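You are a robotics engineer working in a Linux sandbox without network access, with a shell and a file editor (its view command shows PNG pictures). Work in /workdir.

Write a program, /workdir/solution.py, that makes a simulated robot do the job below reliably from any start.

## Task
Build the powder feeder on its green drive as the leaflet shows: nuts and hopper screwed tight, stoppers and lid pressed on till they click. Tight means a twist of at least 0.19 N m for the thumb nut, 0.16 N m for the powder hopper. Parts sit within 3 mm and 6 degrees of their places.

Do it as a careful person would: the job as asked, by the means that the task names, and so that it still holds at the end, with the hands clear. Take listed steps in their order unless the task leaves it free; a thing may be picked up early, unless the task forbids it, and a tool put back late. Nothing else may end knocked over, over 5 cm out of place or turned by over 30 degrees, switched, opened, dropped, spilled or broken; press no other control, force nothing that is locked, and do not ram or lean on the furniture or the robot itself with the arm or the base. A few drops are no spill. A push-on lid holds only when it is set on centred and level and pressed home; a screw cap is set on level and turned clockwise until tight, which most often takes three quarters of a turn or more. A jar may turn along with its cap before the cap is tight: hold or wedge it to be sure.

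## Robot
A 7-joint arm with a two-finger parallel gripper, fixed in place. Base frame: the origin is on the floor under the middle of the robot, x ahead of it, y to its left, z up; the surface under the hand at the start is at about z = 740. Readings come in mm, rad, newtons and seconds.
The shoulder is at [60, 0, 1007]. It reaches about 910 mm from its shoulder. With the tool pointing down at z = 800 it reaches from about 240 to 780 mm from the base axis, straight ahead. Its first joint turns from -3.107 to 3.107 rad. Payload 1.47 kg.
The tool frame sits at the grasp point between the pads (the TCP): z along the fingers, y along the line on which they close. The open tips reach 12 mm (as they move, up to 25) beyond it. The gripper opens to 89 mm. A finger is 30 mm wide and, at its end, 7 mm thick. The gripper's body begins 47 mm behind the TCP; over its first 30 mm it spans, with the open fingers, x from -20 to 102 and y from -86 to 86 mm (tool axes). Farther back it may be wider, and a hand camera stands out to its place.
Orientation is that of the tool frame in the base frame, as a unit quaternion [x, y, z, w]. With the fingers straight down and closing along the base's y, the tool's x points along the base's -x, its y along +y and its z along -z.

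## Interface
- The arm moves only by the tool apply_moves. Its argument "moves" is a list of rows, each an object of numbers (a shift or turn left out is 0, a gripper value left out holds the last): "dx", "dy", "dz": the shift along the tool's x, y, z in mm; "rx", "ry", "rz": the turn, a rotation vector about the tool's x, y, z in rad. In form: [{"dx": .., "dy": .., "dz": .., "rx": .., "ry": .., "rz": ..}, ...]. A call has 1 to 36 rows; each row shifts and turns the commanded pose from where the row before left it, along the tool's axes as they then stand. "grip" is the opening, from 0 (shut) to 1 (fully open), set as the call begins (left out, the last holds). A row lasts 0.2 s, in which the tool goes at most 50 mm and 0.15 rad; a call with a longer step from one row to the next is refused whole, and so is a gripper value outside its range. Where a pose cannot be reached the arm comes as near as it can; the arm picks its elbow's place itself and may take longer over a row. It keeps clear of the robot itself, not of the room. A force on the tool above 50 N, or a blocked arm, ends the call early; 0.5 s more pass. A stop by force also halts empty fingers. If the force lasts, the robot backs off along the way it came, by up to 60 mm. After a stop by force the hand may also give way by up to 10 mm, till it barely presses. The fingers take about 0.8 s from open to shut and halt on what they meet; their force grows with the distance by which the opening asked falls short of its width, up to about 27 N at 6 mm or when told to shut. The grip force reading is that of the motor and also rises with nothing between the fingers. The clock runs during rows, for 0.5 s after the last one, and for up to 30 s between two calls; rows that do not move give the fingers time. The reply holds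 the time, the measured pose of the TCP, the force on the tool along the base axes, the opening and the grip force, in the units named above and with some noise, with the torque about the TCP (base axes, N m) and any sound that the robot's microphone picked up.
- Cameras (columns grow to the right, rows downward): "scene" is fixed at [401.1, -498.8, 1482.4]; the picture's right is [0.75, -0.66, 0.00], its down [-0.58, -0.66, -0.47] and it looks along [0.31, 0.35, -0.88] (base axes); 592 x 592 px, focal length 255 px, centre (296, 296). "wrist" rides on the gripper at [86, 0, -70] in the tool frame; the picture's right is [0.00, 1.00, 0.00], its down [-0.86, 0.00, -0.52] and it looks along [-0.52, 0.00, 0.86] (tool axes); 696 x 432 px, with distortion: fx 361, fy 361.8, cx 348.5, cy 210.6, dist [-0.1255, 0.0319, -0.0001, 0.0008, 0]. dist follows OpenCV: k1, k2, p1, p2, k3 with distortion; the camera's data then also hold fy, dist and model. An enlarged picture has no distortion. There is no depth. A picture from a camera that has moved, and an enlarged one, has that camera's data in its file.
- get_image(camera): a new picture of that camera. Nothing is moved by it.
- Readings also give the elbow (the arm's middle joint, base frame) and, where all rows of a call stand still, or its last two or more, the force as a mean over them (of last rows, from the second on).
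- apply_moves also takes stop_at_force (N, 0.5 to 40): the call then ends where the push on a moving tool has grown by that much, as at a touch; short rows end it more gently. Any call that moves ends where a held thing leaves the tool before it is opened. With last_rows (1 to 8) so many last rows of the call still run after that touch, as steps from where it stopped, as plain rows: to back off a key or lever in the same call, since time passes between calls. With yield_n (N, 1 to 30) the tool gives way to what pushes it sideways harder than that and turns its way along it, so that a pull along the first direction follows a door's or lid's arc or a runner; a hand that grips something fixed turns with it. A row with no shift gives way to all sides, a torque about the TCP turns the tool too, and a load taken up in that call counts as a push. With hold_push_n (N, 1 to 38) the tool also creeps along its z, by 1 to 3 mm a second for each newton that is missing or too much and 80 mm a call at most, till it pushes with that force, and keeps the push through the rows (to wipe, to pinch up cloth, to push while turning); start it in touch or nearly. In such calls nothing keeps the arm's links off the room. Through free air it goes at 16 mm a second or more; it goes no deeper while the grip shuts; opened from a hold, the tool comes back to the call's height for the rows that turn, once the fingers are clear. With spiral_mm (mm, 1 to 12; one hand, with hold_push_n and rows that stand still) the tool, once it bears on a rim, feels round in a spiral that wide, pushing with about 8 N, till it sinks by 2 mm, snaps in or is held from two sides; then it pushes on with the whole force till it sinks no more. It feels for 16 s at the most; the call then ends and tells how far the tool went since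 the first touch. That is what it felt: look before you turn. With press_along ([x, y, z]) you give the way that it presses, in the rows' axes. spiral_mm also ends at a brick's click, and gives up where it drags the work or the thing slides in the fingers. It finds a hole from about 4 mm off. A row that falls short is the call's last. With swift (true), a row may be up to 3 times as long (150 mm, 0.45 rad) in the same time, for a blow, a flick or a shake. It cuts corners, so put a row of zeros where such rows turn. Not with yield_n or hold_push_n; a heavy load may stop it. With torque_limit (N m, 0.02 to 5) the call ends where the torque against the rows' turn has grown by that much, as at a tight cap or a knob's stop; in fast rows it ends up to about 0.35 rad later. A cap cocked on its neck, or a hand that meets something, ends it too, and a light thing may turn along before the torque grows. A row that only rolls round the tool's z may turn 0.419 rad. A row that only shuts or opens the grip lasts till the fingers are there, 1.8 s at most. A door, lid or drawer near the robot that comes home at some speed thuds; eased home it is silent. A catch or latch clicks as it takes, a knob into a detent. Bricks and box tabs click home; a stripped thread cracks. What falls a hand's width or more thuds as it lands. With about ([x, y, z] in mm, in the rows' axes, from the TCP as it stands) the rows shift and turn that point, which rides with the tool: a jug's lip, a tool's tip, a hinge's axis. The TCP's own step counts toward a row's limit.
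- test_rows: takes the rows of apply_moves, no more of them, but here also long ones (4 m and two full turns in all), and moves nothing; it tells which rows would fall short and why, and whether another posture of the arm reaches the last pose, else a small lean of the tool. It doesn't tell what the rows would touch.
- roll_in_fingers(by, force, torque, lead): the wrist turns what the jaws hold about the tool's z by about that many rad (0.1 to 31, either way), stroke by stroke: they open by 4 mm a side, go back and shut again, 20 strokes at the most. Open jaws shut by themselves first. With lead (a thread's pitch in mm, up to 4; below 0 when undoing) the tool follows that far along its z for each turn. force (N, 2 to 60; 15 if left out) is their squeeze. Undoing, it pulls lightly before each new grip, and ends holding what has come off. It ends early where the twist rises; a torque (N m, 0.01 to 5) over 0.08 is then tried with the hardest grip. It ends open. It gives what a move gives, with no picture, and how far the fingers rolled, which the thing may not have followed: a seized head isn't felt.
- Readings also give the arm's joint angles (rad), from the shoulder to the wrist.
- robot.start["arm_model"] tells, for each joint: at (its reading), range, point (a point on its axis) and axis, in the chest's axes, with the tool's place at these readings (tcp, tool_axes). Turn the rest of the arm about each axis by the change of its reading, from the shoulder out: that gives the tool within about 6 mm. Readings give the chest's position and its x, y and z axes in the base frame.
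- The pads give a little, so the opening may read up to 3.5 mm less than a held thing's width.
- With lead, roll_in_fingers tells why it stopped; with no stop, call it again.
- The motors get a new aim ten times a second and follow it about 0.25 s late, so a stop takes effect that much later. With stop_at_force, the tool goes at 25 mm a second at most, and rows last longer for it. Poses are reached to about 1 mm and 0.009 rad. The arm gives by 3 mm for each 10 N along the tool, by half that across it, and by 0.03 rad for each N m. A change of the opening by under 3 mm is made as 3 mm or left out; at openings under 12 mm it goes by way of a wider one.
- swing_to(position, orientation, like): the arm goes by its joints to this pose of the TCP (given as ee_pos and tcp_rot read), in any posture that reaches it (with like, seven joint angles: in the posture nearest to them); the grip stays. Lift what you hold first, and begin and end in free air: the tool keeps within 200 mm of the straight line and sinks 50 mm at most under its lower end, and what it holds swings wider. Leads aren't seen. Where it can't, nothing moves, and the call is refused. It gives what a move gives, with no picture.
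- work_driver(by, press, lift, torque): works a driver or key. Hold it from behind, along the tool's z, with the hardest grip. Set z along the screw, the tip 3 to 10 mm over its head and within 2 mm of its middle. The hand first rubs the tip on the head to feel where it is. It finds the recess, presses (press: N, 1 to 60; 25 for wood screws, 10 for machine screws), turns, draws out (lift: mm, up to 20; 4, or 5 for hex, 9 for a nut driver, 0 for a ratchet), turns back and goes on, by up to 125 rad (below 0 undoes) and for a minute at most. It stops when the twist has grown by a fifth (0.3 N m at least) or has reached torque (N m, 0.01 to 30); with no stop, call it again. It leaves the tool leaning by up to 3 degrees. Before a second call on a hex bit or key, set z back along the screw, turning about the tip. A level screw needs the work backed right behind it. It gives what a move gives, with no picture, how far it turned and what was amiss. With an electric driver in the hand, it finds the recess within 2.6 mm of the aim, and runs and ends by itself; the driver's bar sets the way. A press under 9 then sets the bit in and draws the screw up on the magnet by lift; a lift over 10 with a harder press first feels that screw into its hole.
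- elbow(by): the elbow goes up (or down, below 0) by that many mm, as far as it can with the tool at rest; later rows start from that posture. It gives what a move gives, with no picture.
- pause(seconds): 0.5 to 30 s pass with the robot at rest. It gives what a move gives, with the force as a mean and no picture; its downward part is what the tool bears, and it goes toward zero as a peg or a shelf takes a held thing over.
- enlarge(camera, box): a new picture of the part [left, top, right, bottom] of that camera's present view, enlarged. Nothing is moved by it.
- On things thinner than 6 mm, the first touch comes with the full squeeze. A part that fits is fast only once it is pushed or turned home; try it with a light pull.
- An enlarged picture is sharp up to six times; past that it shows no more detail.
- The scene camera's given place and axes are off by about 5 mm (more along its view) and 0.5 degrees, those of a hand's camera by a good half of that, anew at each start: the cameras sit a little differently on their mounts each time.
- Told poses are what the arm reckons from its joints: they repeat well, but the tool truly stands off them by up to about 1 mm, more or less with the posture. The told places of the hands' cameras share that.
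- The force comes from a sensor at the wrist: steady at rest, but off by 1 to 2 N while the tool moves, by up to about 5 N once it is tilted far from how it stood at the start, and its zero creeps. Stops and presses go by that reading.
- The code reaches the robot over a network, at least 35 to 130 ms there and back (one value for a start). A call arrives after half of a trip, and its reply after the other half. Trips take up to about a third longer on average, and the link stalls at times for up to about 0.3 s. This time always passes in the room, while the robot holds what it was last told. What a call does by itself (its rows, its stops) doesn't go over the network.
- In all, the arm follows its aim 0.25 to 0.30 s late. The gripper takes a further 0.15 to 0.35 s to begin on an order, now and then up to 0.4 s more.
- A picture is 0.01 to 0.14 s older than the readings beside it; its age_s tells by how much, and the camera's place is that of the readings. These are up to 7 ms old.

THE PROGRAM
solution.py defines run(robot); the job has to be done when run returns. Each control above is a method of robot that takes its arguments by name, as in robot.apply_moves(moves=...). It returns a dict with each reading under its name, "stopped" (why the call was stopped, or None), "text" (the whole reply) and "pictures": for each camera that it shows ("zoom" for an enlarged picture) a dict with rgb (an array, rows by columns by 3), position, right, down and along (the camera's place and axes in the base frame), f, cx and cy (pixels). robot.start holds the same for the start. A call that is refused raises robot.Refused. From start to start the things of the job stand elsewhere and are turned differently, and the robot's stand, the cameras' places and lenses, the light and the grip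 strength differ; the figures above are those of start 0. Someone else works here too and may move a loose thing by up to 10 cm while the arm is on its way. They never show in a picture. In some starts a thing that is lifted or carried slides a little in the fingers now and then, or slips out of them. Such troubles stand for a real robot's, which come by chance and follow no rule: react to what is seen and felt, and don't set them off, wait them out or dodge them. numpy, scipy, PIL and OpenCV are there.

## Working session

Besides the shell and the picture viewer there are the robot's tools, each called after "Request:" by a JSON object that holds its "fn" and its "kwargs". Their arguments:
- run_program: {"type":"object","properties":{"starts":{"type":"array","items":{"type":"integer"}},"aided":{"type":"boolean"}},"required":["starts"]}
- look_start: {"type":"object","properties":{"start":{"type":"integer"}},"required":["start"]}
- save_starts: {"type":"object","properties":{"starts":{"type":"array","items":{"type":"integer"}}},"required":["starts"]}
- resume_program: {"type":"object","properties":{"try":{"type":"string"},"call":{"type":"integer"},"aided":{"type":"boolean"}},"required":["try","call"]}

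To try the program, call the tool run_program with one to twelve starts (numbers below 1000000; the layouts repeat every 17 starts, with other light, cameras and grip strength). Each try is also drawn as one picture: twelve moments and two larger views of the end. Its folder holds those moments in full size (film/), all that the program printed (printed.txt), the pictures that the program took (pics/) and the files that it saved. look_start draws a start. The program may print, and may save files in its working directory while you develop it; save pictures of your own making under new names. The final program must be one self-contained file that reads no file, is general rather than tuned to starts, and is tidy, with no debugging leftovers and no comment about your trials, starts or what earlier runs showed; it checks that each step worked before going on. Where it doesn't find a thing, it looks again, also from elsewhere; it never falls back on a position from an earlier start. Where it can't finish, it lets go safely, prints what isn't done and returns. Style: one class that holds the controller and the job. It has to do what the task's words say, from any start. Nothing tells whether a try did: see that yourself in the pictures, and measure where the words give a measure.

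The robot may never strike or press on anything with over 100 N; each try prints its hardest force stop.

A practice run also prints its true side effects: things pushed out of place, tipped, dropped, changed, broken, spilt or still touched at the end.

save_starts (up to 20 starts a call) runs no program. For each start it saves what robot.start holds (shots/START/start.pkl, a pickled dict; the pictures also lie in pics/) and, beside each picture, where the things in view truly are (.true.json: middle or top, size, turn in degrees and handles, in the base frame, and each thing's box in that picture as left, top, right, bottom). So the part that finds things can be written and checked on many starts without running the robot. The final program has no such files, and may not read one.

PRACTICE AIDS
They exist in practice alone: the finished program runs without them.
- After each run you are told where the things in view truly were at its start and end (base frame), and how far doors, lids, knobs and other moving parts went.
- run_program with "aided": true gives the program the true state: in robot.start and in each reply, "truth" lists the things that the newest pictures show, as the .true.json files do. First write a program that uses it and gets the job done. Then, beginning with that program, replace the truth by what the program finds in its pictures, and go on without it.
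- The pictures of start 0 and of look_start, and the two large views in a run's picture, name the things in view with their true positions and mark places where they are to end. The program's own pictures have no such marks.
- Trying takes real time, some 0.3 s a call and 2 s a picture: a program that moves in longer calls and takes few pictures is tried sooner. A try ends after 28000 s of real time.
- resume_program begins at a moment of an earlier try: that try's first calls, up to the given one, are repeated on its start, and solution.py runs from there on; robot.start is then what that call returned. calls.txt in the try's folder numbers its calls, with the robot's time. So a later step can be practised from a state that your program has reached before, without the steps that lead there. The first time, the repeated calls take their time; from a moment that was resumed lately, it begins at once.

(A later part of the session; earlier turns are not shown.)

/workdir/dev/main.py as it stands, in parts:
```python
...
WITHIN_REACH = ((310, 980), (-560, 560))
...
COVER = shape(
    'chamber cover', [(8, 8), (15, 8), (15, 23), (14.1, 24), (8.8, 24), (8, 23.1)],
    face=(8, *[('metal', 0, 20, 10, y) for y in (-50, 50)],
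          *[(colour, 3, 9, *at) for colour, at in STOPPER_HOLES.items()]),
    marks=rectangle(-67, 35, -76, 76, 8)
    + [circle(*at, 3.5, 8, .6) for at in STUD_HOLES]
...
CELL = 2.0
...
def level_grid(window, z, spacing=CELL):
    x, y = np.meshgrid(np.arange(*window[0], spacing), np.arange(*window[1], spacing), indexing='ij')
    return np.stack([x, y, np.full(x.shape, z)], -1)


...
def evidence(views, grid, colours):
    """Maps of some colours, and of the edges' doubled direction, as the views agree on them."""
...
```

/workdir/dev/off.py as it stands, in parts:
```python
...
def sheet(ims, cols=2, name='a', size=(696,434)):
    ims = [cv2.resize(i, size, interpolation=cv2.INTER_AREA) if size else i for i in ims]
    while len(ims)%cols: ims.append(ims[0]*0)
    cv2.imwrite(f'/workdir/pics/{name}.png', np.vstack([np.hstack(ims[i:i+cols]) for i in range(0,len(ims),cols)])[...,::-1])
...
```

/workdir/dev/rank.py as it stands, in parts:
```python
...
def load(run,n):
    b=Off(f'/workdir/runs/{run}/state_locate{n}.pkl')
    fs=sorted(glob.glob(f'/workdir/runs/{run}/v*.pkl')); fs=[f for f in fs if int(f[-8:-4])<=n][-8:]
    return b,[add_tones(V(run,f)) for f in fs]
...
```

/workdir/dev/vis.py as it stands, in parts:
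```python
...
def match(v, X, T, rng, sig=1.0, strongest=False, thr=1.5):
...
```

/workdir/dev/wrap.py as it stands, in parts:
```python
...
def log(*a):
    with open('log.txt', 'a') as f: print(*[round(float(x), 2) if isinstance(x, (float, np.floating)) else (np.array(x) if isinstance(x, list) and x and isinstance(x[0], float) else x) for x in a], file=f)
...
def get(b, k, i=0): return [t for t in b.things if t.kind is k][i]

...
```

Request:
{"fn": "run_program", "kwargs": {"starts": [205,206,207,208,209,210,211,212], "aided": true}}

```text
start 205: the program ran to its end; ended at 889 s after 356 calls; force stops 0; side effects: none; picture: runs/032_start205/film.png
truly, at the start (base frame, mm): white thrust washer middle [712.0, 85.0, 771.0], turned 90.0 degrees; metering disc middle [794.0, -360.0, 748.0], turned 89.0 degrees; chamber ring middle [770.0, -255.0, 753.0], turned 90.0 degrees; chamber cover middle [642.0, -271.0, 752.0], turned -83.0 degrees; brass washer middle [660.0, 80.0, 771.0], turned 90.0 degrees; brass washer middle [660.0, 130.0, 771.0], turned 90.0 degrees; spreader shoe middle [608.0, 80.0, 760.0], turned 90.0 degrees; suction shoe middle [608.0, 130.0, 760.0], turned 90.0 degrees; stirrer middle [785.0, 120.0, 795.0], turned 90.0 degrees; thumb nut middle [680.0, 181.0, 770.0], turned 91.0 degrees; thumb nut middle [660.0, 230.0, 770.0], turned 90.0 degrees; powder hopper middle [525.0, -309.0, 788.0], turned -65.0 degrees; hopper lid middle [890.0, 183.0, 757.0], turned 60.0 degrees; locating pin middle [570.0, -511.0, 763.0], turned 90.0 degrees; brass bush middle [616.0, -511.0, 764.0], turned 90.0 degrees; locating pin middle [570.0, -557.0, 763.0], turned 90.0 degrees
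truly, at the end (base frame, mm): metering disc middle [650.0, -80.0, 796.0], turned 59.0 degrees; chamber ring middle [651.0, -80.0, 793.0], turned -37.0 degrees; chamber cover middle [667.0, -236.0, 773.0], turned -75.0 degrees; brass washer middle [660.0, 80.0, 771.0], turned 90.0 degrees; brass washer middle [660.0, 130.0, 771.0], turned 90.0 degrees; spreader shoe middle [608.0, 80.0, 760.0], turned 90.0 degrees; suction shoe middle [608.0, 130.0, 760.0], turned 90.0 degrees; stirrer middle [785.0, 120.0, 795.0], turned 90.0 degrees; thumb nut middle [680.0, 181.0, 770.0], turned 91.0 degrees; thumb nut middle [660.0, 230.0, 770.0], turned 90.0 degrees; gas stopper middle [608.0, 180.0, 768.0], turned 90.0 degrees; outlet stopper middle [608.0, 230.0, 768.0], turned 90.0 degrees; powder hopper middle [525.0, -309.0, 788.0], turned -65.0 degrees; hopper lid middle [890.0, 183.0, 757.0], turned 60.0 degrees
Looking again: the white thrust washer slipped out of the fingers.
Looking again: the metering disc slipped out of the fingers.
Looking again: the chamber ring slipped out of the fingers.
Looking again: the chamber cover slipped out of the fingers.
Looking again: the chamber cover was not found.
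Looking again: the chamber cover was not found.
Looking again: the chamber cover was not found.
Looking again: the chamber cover was not found.
Looking again: the chamber cover was not found.
Looking again: the chamber cover was not found.
Stopped: too many. Not done: thrust washer, disc, ring and cover; brass washers and thumb nuts; shoes and stoppers; hopper, stirrer and lid.

start 206: the program ran to its end; ended at 987 s after 396 calls; force stops 0; side effects: none; picture: runs/032_start206/film.png
truly, at the start (base frame, mm): white thrust washer middle [712.0, 85.0, 771.0], turned 90.0 degrees; metering disc middle [801.0, -395.0, 748.0], turned 75.0 degrees; chamber ring middle [761.0, -212.0, 753.0], turned 76.0 degrees; chamber cover middle [598.0, -285.0, 752.0], turned -108.0 degrees; brass washer middle [660.0, 80.0, 771.0], turned 90.0 degrees; spreader shoe middle [608.0, 80.0, 760.0], turned 90.0 degrees; suction shoe middle [608.0, 130.0, 760.0], turned 90.0 degrees; stirrer middle [785.0, 120.0, 795.0], turned 90.0 degrees; thumb nut middle [698.0, 183.0, 770.0], turned 86.0 degrees; thumb nut middle [680.0, 240.0, 770.0], turned 85.0 degrees; gas stopper middle [608.0, 180.0, 768.0], turned 90.0 degrees; outlet stopper middle [608.0, 230.0, 768.0], turned 90.0 degrees; powder hopper middle [554.0, -444.0, 788.0], turned -129.0 degrees; hopper lid middle [765.0, 245.0, 757.0], turned 96.0 degrees
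truly, at the end (base frame, mm): metering disc middle [868.0, -418.0, 748.0], turned 72.0 degrees; chamber ring middle [651.0, -80.0, 793.0], turned 25.0 degrees; chamber cover middle [650.0, -80.0, 818.0], turned -90.0 degrees; brass washer middle [660.0, 80.0, 771.0], turned 90.0 degrees; brass washer middle [660.0, 130.0, 771.0], turned 90.0 degrees; spreader shoe middle [608.0, 80.0, 760.0], turned 90.0 degrees; suction shoe middle [608.0, 130.0, 760.0], turned 90.0 degrees; stirrer middle [785.0, 120.0, 795.0], turned 90.0 degrees; thumb nut middle [698.0, 183.0, 770.0], turned 86.0 degrees; thumb nut middle [680.0, 240.0, 770.0], turned 85.0 degrees; gas stopper middle [608.0, 180.0, 768.0], turned 90.0 degrees; outlet stopper middle [608.0, 230.0, 768.0], turned 90.0 degrees; powder hopper middle [554.0, -444.0, 788.0], turned -129.0 degrees; hopper lid middle [765.0, 245.0, 757.0], turned 96.0 degrees
Looking again: the white thrust washer slipped out of the fingers.
Looking again: the metering disc is not where it was seen.
Looking again: the fingers could not get round the metering disc.
Looking again: the fingers could not get round the metering disc.
Looking again: the fingers could not get round the metering disc.
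Looking again: the fingers could not get round the metering disc.
Looking again: the fingers could not get round the metering disc.
Looking again: the fingers could not get round the metering disc.
Looking again: the chamber ring slipped out of the fingers.
Looking again: the chamber cover slipped out of the fingers.
Looking again: the chamber cover was not found.
Looking again: the chamber cover was not found.
The feeder is built.

start 207: the program ran to its end; ended at 721 s after 294 calls; force stops 0; side effects: none; picture: runs/032_start207/film.png
truly, at the start (base frame, mm): white thrust washer middle [712.0, 85.0, 771.0], turned 90.0 degrees; metering disc middle [744.0, -383.0, 748.0], turned 105.0 degrees; chamber ring middle [744.0, -234.0, 753.0], turned 124.0 degrees; chamber cover middle [565.0, -255.0, 752.0], turned -62.0 degrees; brass washer middle [660.0, 80.0, 771.0], turned 90.0 degrees; brass washer middle [660.0, 130.0, 771.0], turned 90.0 degrees; spreader shoe middle [608.0, 80.0, 760.0], turned 90.0 degrees; suction shoe middle [608.0, 130.0, 760.0], turned 90.0 degrees; stirrer middle [785.0, 120.0, 795.0], turned 90.0 degrees; thumb nut middle [695.0, 181.0, 770.0], turned 103.0 degrees; thumb nut middle [675.0, 235.0, 770.0], turned 96.0 degrees; gas stopper middle [608.0, 180.0, 768.0], turned 90.0 degrees; outlet stopper middle [608.0, 230.0, 768.0], turned 90.0 degrees; powder hopper middle [554.0, -447.0, 788.0], turned -86.0 degrees; hopper lid middle [835.0, 229.0, 757.0], turned 52.0 degrees
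truly, at the end (base frame, mm): white thrust washer middle [650.0, -80.0, 786.0], turned 149.0 degrees; metering disc middle [693.0, -154.0, 788.0], turned 132.0 degrees; chamber ring middle [650.0, -80.0, 793.0], turned 99.0 degrees; chamber cover middle [518.0, -83.0, 752.0], turned -102.0 degrees; brass washer middle [660.0, 80.0, 771.0], turned 90.0 degrees; brass washer middle [660.0, 130.0, 771.0], turned 90.0 degrees; spreader shoe middle [608.0, 80.0, 760.0], turned 90.0 degrees; suction shoe middle [608.0, 130.0, 760.0], turned 90.0 degrees; stirrer middle [785.0, 120.0, 795.0], turned 90.0 degrees; thumb nut middle [695.0, 181.0, 770.0], turned 103.0 degrees; thumb nut middle [675.0, 235.0, 770.0], turned 96.0 degrees; gas stopper middle [608.0, 180.0, 768.0], turned 90.0 degrees; outlet stopper middle [608.0, 230.0, 768.0], turned 90.0 degrees; powder hopper middle [554.0, -447.0, 788.0], turned -86.0 degrees; hopper lid middle [835.0, 229.0, 757.0], turned 52.0 degrees
Looking again: the white thrust washer slipped out of the fingers.
Looking again: the metering disc slipped out of the fingers.
Looking again: the metering disc was not found.
Looking again: the metering disc was not found.
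Looking again: the metering disc was not found.
Looking again: the metering disc was not found.
Looking again: the metering disc was not found.
Looking again: the metering disc was not found.
Looking again: the chamber ring slipped out of the fingers.
Looking again: the chamber cover slipped out of the fingers.
 ~~~~~~~~~~~~~^^^^^^
    _assert_stacked_square(a)
    ~~~~~~~~~~~~~~~~~~~~~~^^^
    raise LinAlgError('%d-dimensional array given. Array must be '
            'at least two-dimensional' % a.ndim)
numpy.linalg.LinAlgError: 0-dimensional array given. Array must be at least two-dimensional

start 208: the program ran to its end; ended at 694 s after 313 calls; force stops 0; side effects: none; picture: runs/032_start208/film.png
truly, at the start (base frame, mm): white thrust washer middle [712.0, 85.0, 771.0], turned 90.0 degrees; metering disc middle [791.0, -411.0, 748.0], turned 90.0 degrees; chamber ring middle [756.0, -239.0, 753.0], turned 65.0 degrees; chamber cover middle [546.0, -252.0, 752.0], turned -59.0 degrees; brass washer middle [660.0, 80.0, 771.0], turned 90.0 degrees; brass washer middle [660.0, 130.0, 771.0], turned 90.0 degrees; spreader shoe middle [608.0, 80.0, 760.0], turned 90.0 degrees; suction shoe middle [608.0, 130.0, 760.0], turned 90.0 degrees; stirrer middle [785.0, 120.0, 795.0], turned 90.0 degrees; thumb nut middle [698.0, 186.0, 770.0], turned 103.0 degrees; thumb nut middle [650.0, 168.0, 770.0], turned 93.0 degrees; gas stopper middle [608.0, 180.0, 768.0], turned 90.0 degrees; outlet stopper middle [608.0, 230.0, 768.0], turned 90.0 degrees; powder hopper middle [680.0, -369.0, 788.0], turned -73.0 degrees; hopper lid middle [803.0, 230.0, 757.0], turned 70.0 degrees
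truly, at the end (base frame, mm): metering disc middle [650.0, -80.0, 796.0], turned 99.0 degrees; chamber ring middle [651.0, -80.0, 793.0], turned 106.0 degrees; chamber cover middle [650.0, -79.0, 818.0], turned -90.0 degrees; brass washer middle [660.0, 80.0, 771.0], turned 90.0 degrees; brass washer middle [660.0, 130.0, 771.0], turned 90.0 degrees; spreader shoe middle [608.0, 80.0, 760.0], turned 90.0 degrees; suction shoe middle [608.0, 130.0, 760.0], turned 90.0 degrees; stirrer middle [785.0, 120.0, 795.0], turned 90.0 degrees; thumb nut middle [698.0, 186.0, 770.0], turned 103.0 degrees; thumb nut middle [650.0, 168.0, 770.0], turned 93.0 degrees; gas stopper middle [608.0, 180.0, 768.0], turned 90.0 degrees; outlet stopper middle [608.0, 230.0, 768.0], turned 90.0 degrees; powder hopper middle [361.0, -339.0, 788.0], turned -83.0 degrees; hopper lid middle [803.0, 230.0, 757.0], turned 70.0 degrees
Looking again: the white thrust washer slipped out of the fingers.
Looking again: the metering disc slipped out of the fingers.
Looking again: the chamber ring slipped out of the fingers.
Looking again: the chamber cover slipped out of the fingers.
The feeder is built.

start 209: the program ran to its end; ended at 516 s after 226 calls; force stops 0; side effects: none; picture: runs/032_start209/film.png
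truly, at the start (base frame, mm): white thrust washer middle [712.0, 85.0, 771.0], turned 90.0 degrees; metering disc middle [751.0, -379.0, 748.0], turned 65.0 degrees; chamber ring middle [705.0, -218.0, 753.0], turned 116.0 degrees; chamber cover middle [531.0, -225.0, 752.0], turned -123.0 degrees; brass washer middle [660.0, 80.0, 771.0], turned 90.0 degrees; brass washer middle [660.0, 130.0, 771.0], turned 90.0 degrees; spreader shoe middle [608.0, 80.0, 760.0], turned 90.0 degrees; suction shoe middle [608.0, 130.0, 760.0], turned 90.0 degrees; stirrer middle [785.0, 120.0, 795.0], turned 90.0 degrees; thumb nut middle [668.0, 168.0, 770.0], turned 83.0 degrees; thumb nut middle [679.0, 216.0, 770.0], turned 93.0 degrees; gas stopper middle [608.0, 180.0, 768.0], turned 90.0 degrees; outlet stopper middle [608.0, 230.0, 768.0], turned 90.0 degrees; powder hopper middle [634.0, -417.0, 788.0], turned -109.0 degrees; hopper lid middle [764.0, 249.0, 757.0], turned 79.0 degrees
truly, at the end (base frame, mm): metering disc middle [650.0, -80.0, 796.0], turned 89.0 degrees; chamber ring middle [651.0, -80.0, 793.0], turned 62.0 degrees; chamber cover middle [651.0, -80.0, 818.0], turned -90.0 degrees; brass washer middle [660.0, 80.0, 771.0], turned 90.0 degrees; brass washer middle [660.0, 130.0, 771.0], turned 90.0 degrees; spreader shoe middle [608.0, 80.0, 760.0], turned 90.0 degrees; suction shoe middle [608.0, 130.0, 760.0], turned 90.0 degrees; stirrer middle [785.0, 120.0, 795.0], turned 90.0 degrees; thumb nut middle [668.0, 168.0, 770.0], turned 83.0 degrees; thumb nut middle [679.0, 216.0, 770.0], turned 93.0 degrees; gas stopper middle [608.0, 180.0, 768.0], turned 90.0 degrees; outlet stopper middle [608.0, 230.0, 768.0], turned 90.0 degrees; powder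 hopper middle [634.0, -417.0, 788.0], turned -109.0 degrees; hopper lid middle [764.0, 249.0, 757.0], turned 79.0 degrees
Looking again: the white thrust washer slipped out of the fingers.
Looking again: the metering disc slipped out of the fingers.
Looking again: the chamber ring slipped out of the fingers.
Looking again: the chamber cover slipped out of the fingers.
The feeder is built.

start 210: the program ran to its end; ended at 542 s after 249 calls; force stops 0; side effects: none; picture: runs/032_start210/film.png
truly, at the start (base frame, mm): white thrust washer middle [712.0, 85.0, 771.0], turned 90.0 degrees; metering disc middle [814.0, -389.0, 748.0], turned 126.0 degrees; chamber ring middle [753.0, -201.0, 753.0], turned 90.0 degrees; chamber cover middle [629.0, -287.0, 752.0], turned -94.0 degrees; brass washer middle [660.0, 80.0, 771.0], turned 90.0 degrees; brass washer middle [660.0, 130.0, 771.0], turned 90.0 degrees; spreader shoe middle [608.0, 80.0, 760.0], turned 90.0 degrees; suction shoe middle [608.0, 130.0, 760.0], turned 90.0 degrees; stirrer middle [785.0, 120.0, 795.0], turned 90.0 degrees; thumb nut middle [674.0, 175.0, 770.0], turned 81.0 degrees; thumb nut middle [696.0, 226.0, 770.0], turned 103.0 degrees; gas stopper middle [608.0, 180.0, 768.0], turned 90.0 degrees; outlet stopper middle [608.0, 230.0, 768.0], turned 90.0 degrees; powder hopper middle [664.0, -437.0, 788.0], turned -119.0 degrees; hopper lid middle [793.0, 220.0, 757.0], turned 95.0 degrees
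truly, at the end (base frame, mm): metering disc middle [650.0, -80.0, 796.0], turned 120.0 degrees; chamber ring middle [651.0, -80.0, 793.0], turned 72.0 degrees; chamber cover middle [650.0, -81.0, 818.0], turned -90.0 degrees; brass washer middle [660.0, 80.0, 771.0], turned 90.0 degrees; brass washer middle [660.0, 130.0, 771.0], turned 90.0 degrees; spreader shoe middle [608.0, 80.0, 760.0], turned 90.0 degrees; suction shoe middle [608.0, 130.0, 760.0], turned 90.0 degrees; stirrer middle [785.0, 120.0, 795.0], turned 90.0 degrees; thumb nut middle [674.0, 175.0, 770.0], turned 81.0 degrees; thumb nut middle [696.0, 226.0, 770.0], turned 103.0 degrees; gas stopper middle [608.0, 180.0, 768.0], turned 90.0 degrees; outlet stopper middle [608.0, 230.0, 768.0], turned 90.0 degrees; powder hopper middle [664.0, -437.0, 788.0], turned -119.0 degrees; hopper lid middle [793.0, 220.0, 757.0], turned 95.0 degrees
Looking again: the white thrust washer slipped out of the fingers.
Looking again: the metering disc slipped out of the fingers.
Looking again: the chamber ring slipped out of the fingers.
Looking again: the chamber cover slipped out of the fingers.
The feeder is built.

start 211: the program ran to its end; ended at 569 s after 243 calls; force stops 0; side effects: none; picture: runs/032_start211/film.png
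truly, at the start (base frame, mm): white thrust washer middle [712.0, 85.0, 771.0], turned 90.0 degrees; metering disc middle [780.0, -373.0, 748.0], turned 108.0 degrees; chamber ring middle [740.0, -231.0, 753.0], turned 86.0 degrees; chamber cover middle [590.0, -286.0, 752.0], turned -105.0 degrees; brass washer middle [660.0, 80.0, 771.0], turned 90.0 degrees; brass washer middle [660.0, 130.0, 771.0], turned 90.0 degrees; spreader shoe middle [608.0, 80.0, 760.0], turned 90.0 degrees; suction shoe middle [608.0, 130.0, 760.0], turned 90.0 degrees; stirrer middle [785.0, 120.0, 795.0], turned 90.0 degrees; thumb nut middle [649.0, 170.0, 770.0], turned 80.0 degrees; thumb nut middle [694.0, 234.0, 770.0], turned 97.0 degrees; gas stopper middle [608.0, 180.0, 768.0], turned 90.0 degrees; outlet stopper middle [608.0, 230.0, 768.0], turned 90.0 degrees; powder hopper middle [621.0, -439.0, 788.0], turned -97.0 degrees; hopper lid middle [783.0, 260.0, 757.0], turned 83.0 degrees
truly, at the end (base frame, mm): metering disc middle [650.0, -80.0, 796.0], turned 101.0 degrees; chamber ring middle [651.0, -80.0, 793.0], turned 26.0 degrees; chamber cover middle [651.0, -79.0, 818.0], turned -90.0 degrees; brass washer middle [660.0, 80.0, 771.0], turned 90.0 degrees; brass washer middle [660.0, 130.0, 771.0], turned 90.0 degrees; spreader shoe middle [608.0, 80.0, 760.0], turned 90.0 degrees; suction shoe middle [608.0, 130.0, 760.0], turned 90.0 degrees; stirrer middle [785.0, 120.0, 795.0], turned 90.0 degrees; thumb nut middle [649.0, 170.0, 770.0], turned 80.0 degrees; thumb nut middle [694.0, 234.0, 770.0], turned 97.0 degrees; gas stopper middle [608.0, 180.0, 768.0], turned 90.0 degrees; outlet stopper middle [608.0, 230.0, 768.0], turned 90.0 degrees; powder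 hopper middle [621.0, -439.0, 788.0], turned -97.0 degrees; hopper lid middle [783.0, 260.0, 757.0], turned 83.0 degrees
Looking again: the white thrust washer slipped out of the fingers.
Looking again: the metering disc slipped out of the fingers.
Looking again: the chamber ring slipped out of the fingers.
Looking again: the chamber cover slipped out of the fingers.
The feeder is built.

start 212: the program ran to its end; ended at 685 s after 288 calls; force stops 0; side effects: none; picture: runs/032_start212/film.png
truly, at the start (base frame, mm): white thrust washer middle [712.0, 85.0, 771.0], turned 90.0 degrees; metering disc middle [774.0, -405.0, 748.0], turned 104.0 degrees; chamber ring middle [774.0, -226.0, 753.0], turned 89.0 degrees; chamber cover middle [624.0, -283.0, 752.0], turned -117.0 degrees; brass washer middle [660.0, 80.0, 771.0], turned 90.0 degrees; brass washer middle [660.0, 130.0, 771.0], turned 90.0 degrees; spreader shoe middle [608.0, 80.0, 760.0], turned 90.0 degrees; suction shoe middle [608.0, 130.0, 760.0], turned 90.0 degrees; stirrer middle [785.0, 120.0, 795.0], turned 90.0 degrees; thumb nut middle [701.0, 157.0, 770.0], turned 90.0 degrees; thumb nut middle [660.0, 230.0, 770.0], turned 110.0 degrees; gas stopper middle [608.0, 180.0, 768.0], turned 90.0 degrees; outlet stopper middle [608.0, 230.0, 768.0], turned 90.0 degrees; powder hopper middle [630.0, -431.0, 788.0], turned -93.0 degrees; hopper lid middle [831.0, 248.0, 757.0], turned 97.0 degrees
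truly, at the end (base frame, mm): metering disc middle [650.0, -80.0, 796.0], turned 111.0 degrees; chamber ring middle [651.0, -80.0, 793.0], turned -160.0 degrees; chamber cover middle [651.0, -80.0, 818.0], turned -90.0 degrees; brass washer middle [660.0, 80.0, 771.0], turned 90.0 degrees; brass washer middle [660.0, 130.0, 771.0], turned 90.0 degrees; spreader shoe middle [608.0, 80.0, 760.0], turned 90.0 degrees; suction shoe middle [608.0, 130.0, 760.0], turned 90.0 degrees; stirrer middle [785.0, 120.0, 795.0], turned 90.0 degrees; thumb nut middle [701.0, 157.0, 770.0], turned 90.0 degrees; thumb nut middle [660.0, 230.0, 770.0], turned 110.0 degrees; gas stopper middle [608.0, 180.0, 768.0], turned 90.0 degrees; outlet stopper middle [608.0, 230.0, 768.0], turned 90.0 degrees; powder hopper middle [630.0, -431.0, 788.0], turned -93.0 degrees; hopper lid middle [831.0, 248.0, 757.0], turned 97.0 degrees
Looking again: the white thrust washer slipped out of the fingers.
Looking again: the metering disc slipped out of the fingers.
Looking again: the chamber ring slipped out of the fingers.
Looking again: the chamber cover slipped out of the fingers.
The feeder is built.
```

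```bash
cd /workdir; for r in 205 206 207; do echo == $r; dev/lg 032_start$r | grep -E "^(RESULT|FORCED|MISHAP|inspect|sweep|TRUE|LOCATE|DROPS)|^found (metering|chamber cover)" | cut -c1-170; done; dev/lg 032_start206 | sed -n '/PICK metering/,/MISHAP/p' | head -40 | cut -c1-170
```

```text
== 205
DROPS {'chamber cover': [0.44], 'chamber ring': [0.42], 'metering disc': [0.56], 'white thrust washer': [0.59]}
LOCATE v0017 upset []
found chamber cover [ 660. -270. 740.] 8.0 0.0 0.36
found metering disc [ 796. -362. 740.] 0.0 0.0 0.64
LOCATE v0033 upset []
found chamber cover [ 658. -268. 740.] 8.0 0.0 0.49
found metering disc [ 794. -360. 744.] 0.0 0.0 0.65
FORCED DROP white thrust washer 0.59 [674.1 -13.2 881.5]
TRUE white thrust washer [710. 23. 742.] tilt 180 yaw -52.0
TRUE brass washer [660. 80. 771.] tilt 0 yaw 90.0
TRUE brass washer [660. 130. 771.] tilt 0 yaw 90.0
MISHAP the white thrust washer slipped out of the fingers
inspect white thrust washer [653.12 -79.66 783.76] 83.72 118.99 0.09
LOCATE v0075 upset ['white thrust washer']
found chamber cover [ 658. -268. 740.] 8.0 0.0 0.49
found metering disc [ 796. -360. 740.] 0.0 0.0 0.67
inspect white thrust washer [709.77 22.74 742.38] 0.52 39.58 0.71
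RESULT ok white thrust washer 1 176.1
FORCED DROP metering disc 0.56 [ 718.5 -217.7 892.2]
TRUE metering disc [ 717. -199. 752.] tilt 7 yaw 68.0
MISHAP the metering disc slipped out of the fingers
LOCATE v0137 upset ['metering disc']
found chamber cover [ 658. -268. 740.] 8.0 0.0 0.5
found metering disc [ 718. -198. 744.] 0.0 0.0 1.18
inspect metering disc [ 717.29 -198.01 753.28] 6.42 9.73 0.64
RESULT ok metering disc 1 130.2
FORCED DROP chamber ring 0.42 [ 747.3 -159.8 899.8]
TRUE metering disc [650. -80. 796.] tilt 0 yaw 59.0
TRUE chamber ring [756. -65. 753.] tilt 180 yaw -18.0
MISHAP the chamber ring slipped out of the fingers
LOCATE v0195 upset ['chamber ring']
found chamber cover [ 658. -268. 740.] 8.0 0.0 0.49
inspect chamber ring [756.46 -64.94 753.25] 0.3 -174.86 0.8
RESULT ok chamber ring 1 129.4
FORCED DROP chamber cover 0.44 [ 661.3 -206.9 890.4]
TRUE chamber cover [ 667. -236. 773.] tilt 14 yaw -75.0
MISHAP the chamber cover slipped out of the fingers
LOCATE v0258 upset ['chamber cover']
MISHAP the chamber cover was not found
LOCATE v0276 upset ['chamber cover']
MISHAP the chamber cover was not found
LOCATE v0294 upset ['chamber cover']
MISHAP the chamber cover was not found
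LOCATE v0312 upset ['chamber cover']
MISHAP the chamber cover was not found
LOCATE v0330 upset ['chamber cover']
MISHAP the chamber cover was not found
LOCATE v0348 upset ['chamber cover']
MISHAP the chamber cover was not found
RESULT FAILED chamber cover 7 too many
TRUE chamber cover [ 667. -236. 773.] tilt 14 yaw -75.0
== 206
DROPS {'chamber cover': [0.39], 'chamber ring': [1.08], 'metering disc': [0.55], 'white thrust washer': [1.01]}
LOCATE v0017 upset []
found chamber cover [ 614. -288. 740.] -16.0 0.0 0.44
found metering disc [ 800. -394. 740.] 0.0 0.0 0.64
LOCATE v0033 upset []
found chamber cover [ 614. -290. 740.] -16.0 0.0 0.47
found metering disc [ 800. -394. 744.] 0.0 0.0 0.64
FORCED DROP white thrust washer 1.01 [649.6 -81. 880.3]
TRUE white thrust washer [650. -80. 786.] tilt 0 yaw 71.0
TRUE brass washer [660. 80. 771.] tilt 0 yaw 90.0
TRUE brass washer [660. 130. 771.] tilt 0 yaw 90.0
MISHAP the white thrust washer slipped out of the fingers
inspect white thrust washer [649.6 -80.16 786.39] 0.59 34.7 0.58
RESULT ok white thrust washer 1 66.8
MISHAP the metering disc is not where it was seen
LOCATE v0081 upset ['metering disc']
found chamber cover [ 614. -290. 740.] -16.0 0.0 0.47
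found metering disc [ 866. -418. 744.] 0.0 0.0 1.07
inspect metering disc [ 867.79 -418.43 748.68] 0.27 31.19 0.64
MISHAP the fingers could not get round the metering disc
LOCATE v0109 upset ['metering disc']
found chamber cover [ 614. -290. 740.] -16.0 0.0 0.46
found metering disc [ 868. -416. 744.] 0.0 0.0 1.06
inspect metering disc [ 867.61 -418.53 748.38] 0.26 68.78 0.67
MISHAP the fingers could not get round the metering disc
LOCATE v0139 upset ['metering disc']
found chamber cover [ 614. -290. 740.] -16.0 0.0 0.46
found metering disc [ 868. -418. 740.] 0.0 0.0 1.05
inspect metering disc [ 867.6 -418.5 748.86] 0.28 -1.68 0.65
MISHAP the fingers could not get round the metering disc
LOCATE v0170 upset ['metering disc']
found chamber cover [ 614. -290. 740.] -16.0 0.0 0.47
found metering disc [ 866. -418. 744.] 0.0 0.0 1.06
inspect metering disc [ 867.6 -418.58 748.71] 0.36 41.92 0.63
MISHAP the fingers could not get round the metering disc
LOCATE v0200 upset ['metering disc']
found chamber cover [ 614. -290. 740.] -16.0 0.0 0.46
found metering disc [ 866. -416. 744.] 0.0 0.0 1.06
inspect metering disc [ 867.58 -418.5 748.76] 0.43 35.72 0.66
MISHAP the fingers could not get round the metering disc
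LOCATE v0228 upset ['metering disc']
found chamber cover [ 614. -290. 740.] -16.0 0.0 0.47
found metering disc [ 868. -418. 744.] 0.0 0.0 1.05
inspect metering disc [ 867.67 -418.52 748.47] 0.34 59.83 0.68
MISHAP the fingers could not get round the metering disc
RESULT FAILED metering disc 7 too many
TRUE metering disc [ 868. -418. 748.] tilt 0 yaw 72.0
FORCED DROP chamber ring 1.08 [625.6 -43.1 895.6]
TRUE metering disc [ 868. -418. 748.] tilt 0 yaw 72.0
TRUE chamber ring [645. -88. 796.] tilt 3 yaw 36.0
MISHAP the chamber ring slipped out of the fingers
inspect chamber ring [644.47 -88.42 795.95] 3.67 -126.12 0.73
inspect chamber ring [644.54 -88.31 796. ] 3.65 -128.85 0.77
RESULT ok chamber ring 1 94.1
FORCED DROP chamber cover 0.39 [ 622.3 -256. 891.1]
TRUE chamber cover [ 619. -235. 772.] tilt 16 yaw -98.0
MISHAP the chamber cover slipped out of the fingers
LOCATE v0330 upset ['chamber cover']
MISHAP the chamber cover was not found
LOCATE v0348 upset ['chamber cover']
MISHAP the chamber cover was not found
LOCATE v0366 upset ['chamber cover']
found chamber cover [ 634. -240. 776.] -8.0 0.0 0.46
inspect chamber cover [ 634.76 -238.12 772.61] 15.84 -97.91 0.8
RESULT ok chamber cover 3 253.7
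== 207
DROPS {'chamber cover': [0.75], 'chamber ring': [0.95], 'metering disc': [0.65], 'white thrust washer': [1.07]}
LOCATE v0017 upset []
found chamber cover [ 578. -248. 740.] 28.0 0.0 0.5
found metering disc [ 742. -380. 748.] 0.0 0.0 0.69
LOCATE v0033 upset []
found chamber cover [ 580. -246. 740.] 28.0 0.0 0.58
found metering disc [ 746. -382. 740.] 0.0 0.0 0.69
FORCED DROP white thrust washer 1.07 [651. -78.5 881.7]
TRUE white thrust washer [693. -67. 785.] tilt 169 yaw 147.0
TRUE brass washer [660. 80. 771.] tilt 0 yaw 90.0
TRUE brass washer [660. 130. 771.] tilt 0 yaw 90.0
MISHAP the white thrust washer slipped out of the fingers
inspect white thrust washer [653.04 -78.4 783.73] 97.95 -60.52 0.08
LOCATE v0075 upset ['white thrust washer']
found chamber cover [ 580. -246. 740.] 28.0 0.0 0.6
found metering disc [ 746. -382. 740.] 0.0 0.0 0.68
inspect white thrust washer [692.82 -65.99 785.01] 11.06 14.07 0.71
RESULT ok white thrust washer 1 169.4
FORCED DROP metering disc 0.65 [ 680.5 -179.7 891.3]
TRUE metering disc [ 673. -143. 816.] tilt 59 yaw 125.0
MISHAP the metering disc slipped out of the fingers
LOCATE v0132 upset ['metering disc']
found chamber cover [ 580. -246. 740.] 28.0 0.0 0.6
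MISHAP the metering disc was not found
LOCATE v0150 upset ['metering disc']
found chamber cover [ 580. -246. 740.] 28.0 0.0 0.58
MISHAP the metering disc was not found
LOCATE v0168 upset ['metering disc']
found chamber cover [ 580. -246. 740.] 28.0 0.0 0.58
MISHAP the metering disc was not found
LOCATE v0186 upset ['metering disc']
found chamber cover [ 580. -246. 740.] 28.0 0.0 0.6
MISHAP the metering disc was not found
LOCATE v0204 upset ['metering disc']
found chamber cover [ 580. -246. 740.] 28.0 0.0 0.58
MISHAP the metering disc was not found
LOCATE v0222 upset ['metering disc']
found chamber cover [ 580. -246. 740.] 28.0 0.0 0.59
MISHAP the metering disc was not found
RESULT FAILED metering disc 7 too many
TRUE metering disc [ 673. -143. 816.] tilt 59 yaw 125.0
FORCED DROP chamber ring 0.95 [672.1 -40.5 896.7]
TRUE metering disc [ 693. -154. 788.] tilt 0 yaw 132.0
TRUE chamber ring [649. -80. 793.] tilt 0 yaw 99.0
MISHAP the chamber ring slipped out of the fingers
inspect chamber ring [649.77 -78.6 793.11] 0.79 -168.59 0.81
RESULT ok chamber ring 1 41.0
FORCED DROP chamber cover 0.75 [666.7 -78.5 889.2]
TRUE chamber cover [518. -83. 752.] tilt 0 yaw -102.0
MISHAP the chamber cover slipped out of the fingers
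inspect chamber cover [664.14 -94.23 826.34] 20.58 -127.93 0.19
LOCATE v0292 upset ['chamber cover']
PICK metering disc
 #60 {13} [ 752.4 -370. 850.5] F [-0.1 0.3 0. ] Mz -0.01 gap 88.4 
first metering disc [ 800.32 -395.46 740.78] 0.75
 #62 {5} [ 796.2 -393.2 802.6] F [0. 0.3 0. ] Mz -0.02 gap 88.4 
second metering disc [ 799.72 -396.35 733.76] [ 800.18 -395.98 736.79] 0.0 0.0 0.8
 true [ 868. -418. 748.] [740. 756.] tilt 0 yaw 72.0
MISHAP the metering disc is not where it was seen
PICK metering disc
 (real s 23.47 )
 #82 {16} [ 742.1 -453.6 835.1] F [-0.2 0.5 0.1] Mz -0.02 gap 88.4 
 #84 {8} [ 822.8 -297.5 835.5] F [-0.3 0.5 -0.1] Mz -0.02 gap 88.4 
 #86 {6} [ 823.5 -398.1 854.9] F [-0.3 0.6 0.1] Mz -0.03 gap 88.4 
inspect metering disc [ 867.79 -418.43 748.68] 0.27 31.19 0.64
 true [ 868. -418. 748.] [740. 756.] tilt 0 yaw 72.0
 (real s 11.23 )
 #88 {4} [ 799.2 -383.8 829.9] F [-0.3 0.5 -0.1] Mz -0.02 gap 88.4 
first metering disc [ 868.16 -418.63 739.67] 0.61
 #90 {6} [ 822. -396.5 937.9] F [-0.5 0.6 0.1] Mz -0.03 gap 88.4 
second metering disc [ 867.88 -418.9 738.74] [ 867.97 -418.74 739.57] -0.25 0.57 0.34
 true [ 868. -418. 748.] [740. 756.] tilt 0 yaw 72.0
STATE plan91 after call 91
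MISHAP the fingers could not get round the metering disc
PICK metering disc
 (real s 29.69 )
 #110 {16} [ 743.2 -452.6 833.3] F [-0.1 0.3 0.2] Mz -0.01 gap 88.4 
 #112 {8} [ 824.3 -296.4 834.2] F [-0.4 0.5 0.1] Mz -0.02 gap 88.4 
 #114 {6} [ 825.3 -396.1 854.7] F [-0.4 0.3 0. ] Mz 0.0 gap 88.4 
inspect metering disc [ 867.61 -418.53 748.38] 0.26 68.78 0.67
 true [ 868. -418. 748.] [740. 756.] tilt 0 yaw 72.0
 (real s 12.21 )
 #116 {4} [ 798.9 -384.3 829.2] F [-0.3 0.4 0.1] Mz -0.02 gap 88.4 
first metering disc [ 868.09 -418.64 739.74] 0.6
 #118 {6} [ 821.6 -396.3 937.9] F [-0.4 0.6 0. ] Mz -0.03 gap 88.4 
second metering disc [ 867.9 -418.93 738.76] [ 867.96 -418.77 739.53] -0.0 0.58 0.3
 true [ 868. -418. 748.] [740. 756.] tilt 0 yaw 72.0
STATE plan119 after call 119
MISHAP the fingers could not get round the metering disc
PICK metering disc
 (real s 19.39 )
 #140 {16} [ 744.3 -453.4 830.1] F [0. 0.5 0. ] Mz -0.03 gap 88.4 
```

```bash
cd /workdir; cat > dev/t1.py <<'E'
import glob,re,numpy as np,os
for d in sorted(glob.glob('/workdir/runs/0[23]*')):
    f=d+'/log.txt'
    if not os.path.exists(f): continue
    L=open(f).read().split('\n'); first={}; picked=set(); name=None; out=[]
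    for i,l in enumerate(L):
        m=re.match(r'found (.*?) \[ *([-\d.]+) +([-\d.]+)',l)
        if m and not picked: first.setdefault(m[1],[]).append((float(m[2]),float(m[3])))
        if l.startswith('PICK'): name=l[5:]; picked.add(name)
        if l.startswith('MISHAP') and 'not where it was seen' in l:
            tr=[x for x in L[max(0,i-12):i+60] if x.strip().startswith('true')]
            out.append((name,first.get(name,[None])[-1],[t.strip()[:26] for t in tr[:2]]))
    print(os.path.basename(d),len(picked),out[:2])
E
dev/py dev/t1.py 2>&1 | tail -60 || (cd dev; ./py t1.py)
```

```text
020_start0 0 []
021_start0 0 []
022_start102 4 []
023_start102 11 [('powder hopper', (550.0, -452.0), []), ('powder hopper', (550.0, -452.0), [])]
023_start106 12 [('stirrer', (784.0, 122.0), ['true [667. -80. 864.] [816']), ('stirrer', (784.0, 122.0), [])]
023_start120 2 []
023_start121 10 []
023_start122 10 [('red stopper', (608.0, 230.0), ['true [785. 120. 795.] [744', 'true [785. 120. 795.] [744']), ('stirrer', (784.0, 120.0), ['true [440. 200. 846.] [795', 'true [440. 200. 791.] [740'])]
023_start124 12 [('chamber ring', (704.0, -218.0), ['true [650. -80. 796.] [788', 'true [ 655. -290.  753.] [']), ('stirrer', (784.0, 120.0), ['true [666. -80. 864.] [816', 'true [785. 120. 795.] [744'])]
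023_start125 12 []
023_start126 12 [('chamber ring', (740.0, -230.0), ['true [650. -79. 796.] [788', 'true [ 725. -311.  753.] [']), ('stirrer', (786.0, 122.0), ['true [667. -80. 864.] [816'])]
024_start127 13 []
024_start128 4 []
024_start129 13 []
024_start130 6 [('thumb nut', (676.0, 232.0), ['true [675. 232. 770.] [762', 'true [650. -19. 827.] [818']), ('thumb nut', (676.0, 232.0), [])]
024_start131 13 [('thumb nut', (698.0, 240.0), ['true [710. 203. 770.] [762', 'true [698. 239. 770.] [762'])]
024_start132 13 []
024_start133 13 []
024_start134 13 []
025_start135 0 []
025_start136 0 []
025_start137 0 []
025_start140 0 []
026_start135 9 []
026_start136 9 []
026_start137 9 []
026_start140 10 []
027_start141 11 [('brass washer', (660.0, 80.0), ['true [650. -19. 816.] [814', 'true [650. -19. 816.] [814'])]
027_start142 11 [('brass washer', (660.0, 80.0), ['true [660.  48. 742.] [740', 'true [650. -19. 816.] [814']), ('thumb nut', (674.0, 176.0), ['true [659. -16. 849.] [841', 'true [650. -19. 832.] [824'])]
027_start143 6 [('brass washer', (660.0, 80.0), ['true [659.   4. 754.] [742', 'true [651. -19. 816.] [814']), ('thumb nut', (694.0, 234.0), ['true [532. 169. 748.] [740', 'true [694. 234. 770.] [762'])]
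027_start144 10 [('brass washer', (660.0, 82.0), ['true [650. -18. 816.] [814', 'true [641.  27. 745.] [739']), ('thumb nut', (660.0, 232.0), ['true [815. -93. 748.] [740', 'true [660. 230. 770.] [762'])]
028_start146 13 []
028_start150 13 []
028_start152 13 []
028_start157 13 [('thumb nut', (698.0, 186.0), ['true [700. 153. 773.] [755', 'true [650. 168. 770.] [762']), ('thumb nut', (698.0, 186.0), ['true [700. 153. 773.] [755', 'true [650. 168. 770.] [762'])]
029_start161 7 [('thumb nut', (660.0, 232.0), ['true [712.  46. 752.] [737', 'true [660. 230. 770.] [762']), ('thumb nut', (660.0, 232.0), ['true [712.  46. 752.] [737', 'true [660. 230. 770.] [762'])]
029_start162 7 [('thumb nut', (702.0, 230.0), ['true [548.  22. 748.] [740', 'true [703. 229. 770.] [762']), ('thumb nut', (702.0, 230.0), ['true [622.  -7. 822.] [814', 'true [703. 229. 770.] [762'])]
029_start164 7 [('thumb nut', (674.0, 232.0), ['true [670. 162. 770.] [762', 'true [675. 232. 770.] [762']), ('thumb nut', (674.0, 232.0), ['true [670. 162. 770.] [762', 'true [661.  40. 753.] [736'])]
029_start165 7 [('thumb nut', (698.0, 240.0), ['true [446. 250. 748.] [740', 'true [698. 239. 770.] [762']), ('red stopper', (608.0, 230.0), ['true [ 387. -114.  747.] [', 'true [ 387. -114.  747.] ['])]
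030_start171 6 [('hopper lid', (886.0, 184.0), ['true [666. -80. 922.] [905', 'true [666. -80. 922.] [905']), ('hopper lid', (886.0, 184.0), ['true [666. -80. 922.] [905', 'true [666. -80. 922.] [905'])]
030_start172 6 []
030_start173 6 [('hopper lid', (834.0, 230.0), ['true [666. -79. 922.] [905', 'true [666. -79. 922.] [905']), ('hopper lid', (834.0, 230.0), ['true [666. -79. 922.] [905', 'true [666. -79. 922.] [905'])]
030_start175 6 [('hopper lid', (764.0, 248.0), ['true [666. -80. 922.] [905', 'true [666. -80. 922.] [905']), ('hopper lid', (764.0, 248.0), ['true [666. -80. 922.] [905', 'true [666. -80. 922.] [905'])]
031_start191 13 []
031_start198 13 []
031_start201 13 []
031_start203 13 []
032_start205 4 []
032_start206 4 [('metering disc', (800.0, -394.0), ['true [650. -80. 786.] [784', 'true [ 868. -418.  748.] ['])]
032_start207 4 []
032_start208 5 []
032_start209 4 []
032_start210 4 []
032_start211 4 []
032_start212 4 []
```

```bash
cd /workdir; cat dev/rank.py; cat dev/py; cat dev/insp.py
```

```text
from plan import *
import re
NAMES = {'spreader shoe': 'white shoe', 'suction shoe': 'black shoe', 'gas stopper': 'blue stopper', 'outlet stopper': 'red stopper'}
def things_of(v):
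    T=v.truth; return (T['things'] if isinstance(T,dict) else T) or []
def events(run):
    L=open(f'/workdir/runs/{run}/log.txt').read().split('\n'); fresh=None
    for i,l in enumerate(L):
        if l.startswith('FORCED DROP'): fresh=re.match(r'FORCED DROP (.*?) [0-9]',l).group(1)
        if l.startswith('LOCATE') and fresh:
            n=int(l.split()[1][1:]); yield n,fresh; fresh=None
def load(run,n):
    b=Off(f'/workdir/runs/{run}/state_locate{n}.pkl')
    fs=sorted(glob.glob(f'/workdir/runs/{run}/v*.pkl')); fs=[f for f in fs if int(f[-8:-4])<=n][-8:]
    return b,[add_tones(V(run,f)) for f in fs]
if __name__=='__main__':
  for run in sys.argv[1:]:
    for n,name in events(run):
        b,views=load(run,n); b.note=lambda *w:None
        T={}
        for v in views:
            for t in things_of(v):
                if NAMES.get(t['name'],t['name'])==name: T[tuple(t['centre'])]=t
        t=[t for t in b.things if t.upset and not t.fitted and t.kind.name==name][0]
        t0=time.time(); b.locate(views); out=[]
        for k in range(6):
            if t.pose is None: out.append('none'); break
            m=middle_of(t.kind,t.pose); c=min(T,key=lambda c:np.linalg.norm(m-c)) if T else (0,0,0); d=np.linalg.norm(m-c)
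            if d<max(t.kind.size/3,9): out.append(f'OK {d:.0f} true {c} tilt {T[c]["tilt"]}'); break
            out.append(str(m.round())); t.misses.append(m); t.pose=None; t.pose=b.likeliest(t,views)
        print(run,n,name,*out,'%.0fs'%(time.time()-t0),flush=True)
#!/bin/bash
PYTHONDONTWRITEBYTECODE=1 PYTHONPATH=/workdir/dev:$PYTHONPATH exec python3 "$@"
from rank import *
def inspections(run):
    L=open(f'/workdir/runs/{run}/log.txt').read().split('\n'); pics=[]
    for l in L:
        if l.startswith('  pic'): pics.append(int(l.split()[1][1:]))
        m=re.match(r'inspect (.*?) \[(.*?)\] (\S+) (\S+) (\S+)',l)
        if m: yield m.group(1),pics[-3:],np.array(m.group(2).split(),float),float(m.group(3)),float(m.group(5))
def truth_near(views,name,mid):
    T=[t for v in views for t in things_of(v) if NAMES.get(t['name'],t['name'])==name]
    return min(T,key=lambda t:np.linalg.norm(mid-t['centre'])) if T else None
if __name__=='__main__':
  for run in sys.argv[1:]:
    last=None
    for name,ns,mid,tilt,share in inspections(run):
        t=truth_near([V(run,n) for n in ns],name,mid)
        key=(name,t and tuple(t['centre']),tuple((mid/8).round()))
        if key==last: continue
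        last=key
        d=np.linalg.norm(mid-t['centre']) if t else 999
        print(run[-3:],ns[0],f'{name:20s}',mid.round(),'tilt %3.0f'%tilt,'share',share,'| d %.0f'%d,t and t['tilt'],'' if (d<5 or name=='chamber cover' and d<18) and (abs(tilt-t['tilt'])<6 or abs(180-tilt-t['tilt'])<6) else 'WRONG')
```

```bash
cd /workdir/dev; cat > t1.py <<'E'
from rank import *
ims=[]
for run,n in (('032_start205',258),('032_start206',330),('032_start207',132)):
    b,views=load(run,n)
    t=[t for t in b.things if t.upset and not t.fitted][0]
    for i in (1,4): ims.append(views[i].rgb)
    grid=level_grid(WITHIN_REACH,775 if t.kind is COVER else 816)
    c=t.kind.face[1][0]
    m=evidence(views,grid,[c])[0][c]
    g=ndimage.gaussian_filter(m,t.kind.radius/2/CELL if t.kind is not COVER else 25/CELL)
    ims.append(np.repeat((np.clip(np.vstack([m[::-1,::-1]]),0,1)*255).astype(np.uint8)[...,None],3,2))
    print(grid.reshape(-1,3)[g.argmax()],g.max())
sheet(ims,3,size=(600,380))
E
./py t1.py
```

```text
[ 672. -226.  775.] 0.84091866
[ 626. -228.  775.] 0.8353224
[ 668. -144.  816.] 0.42263883
```

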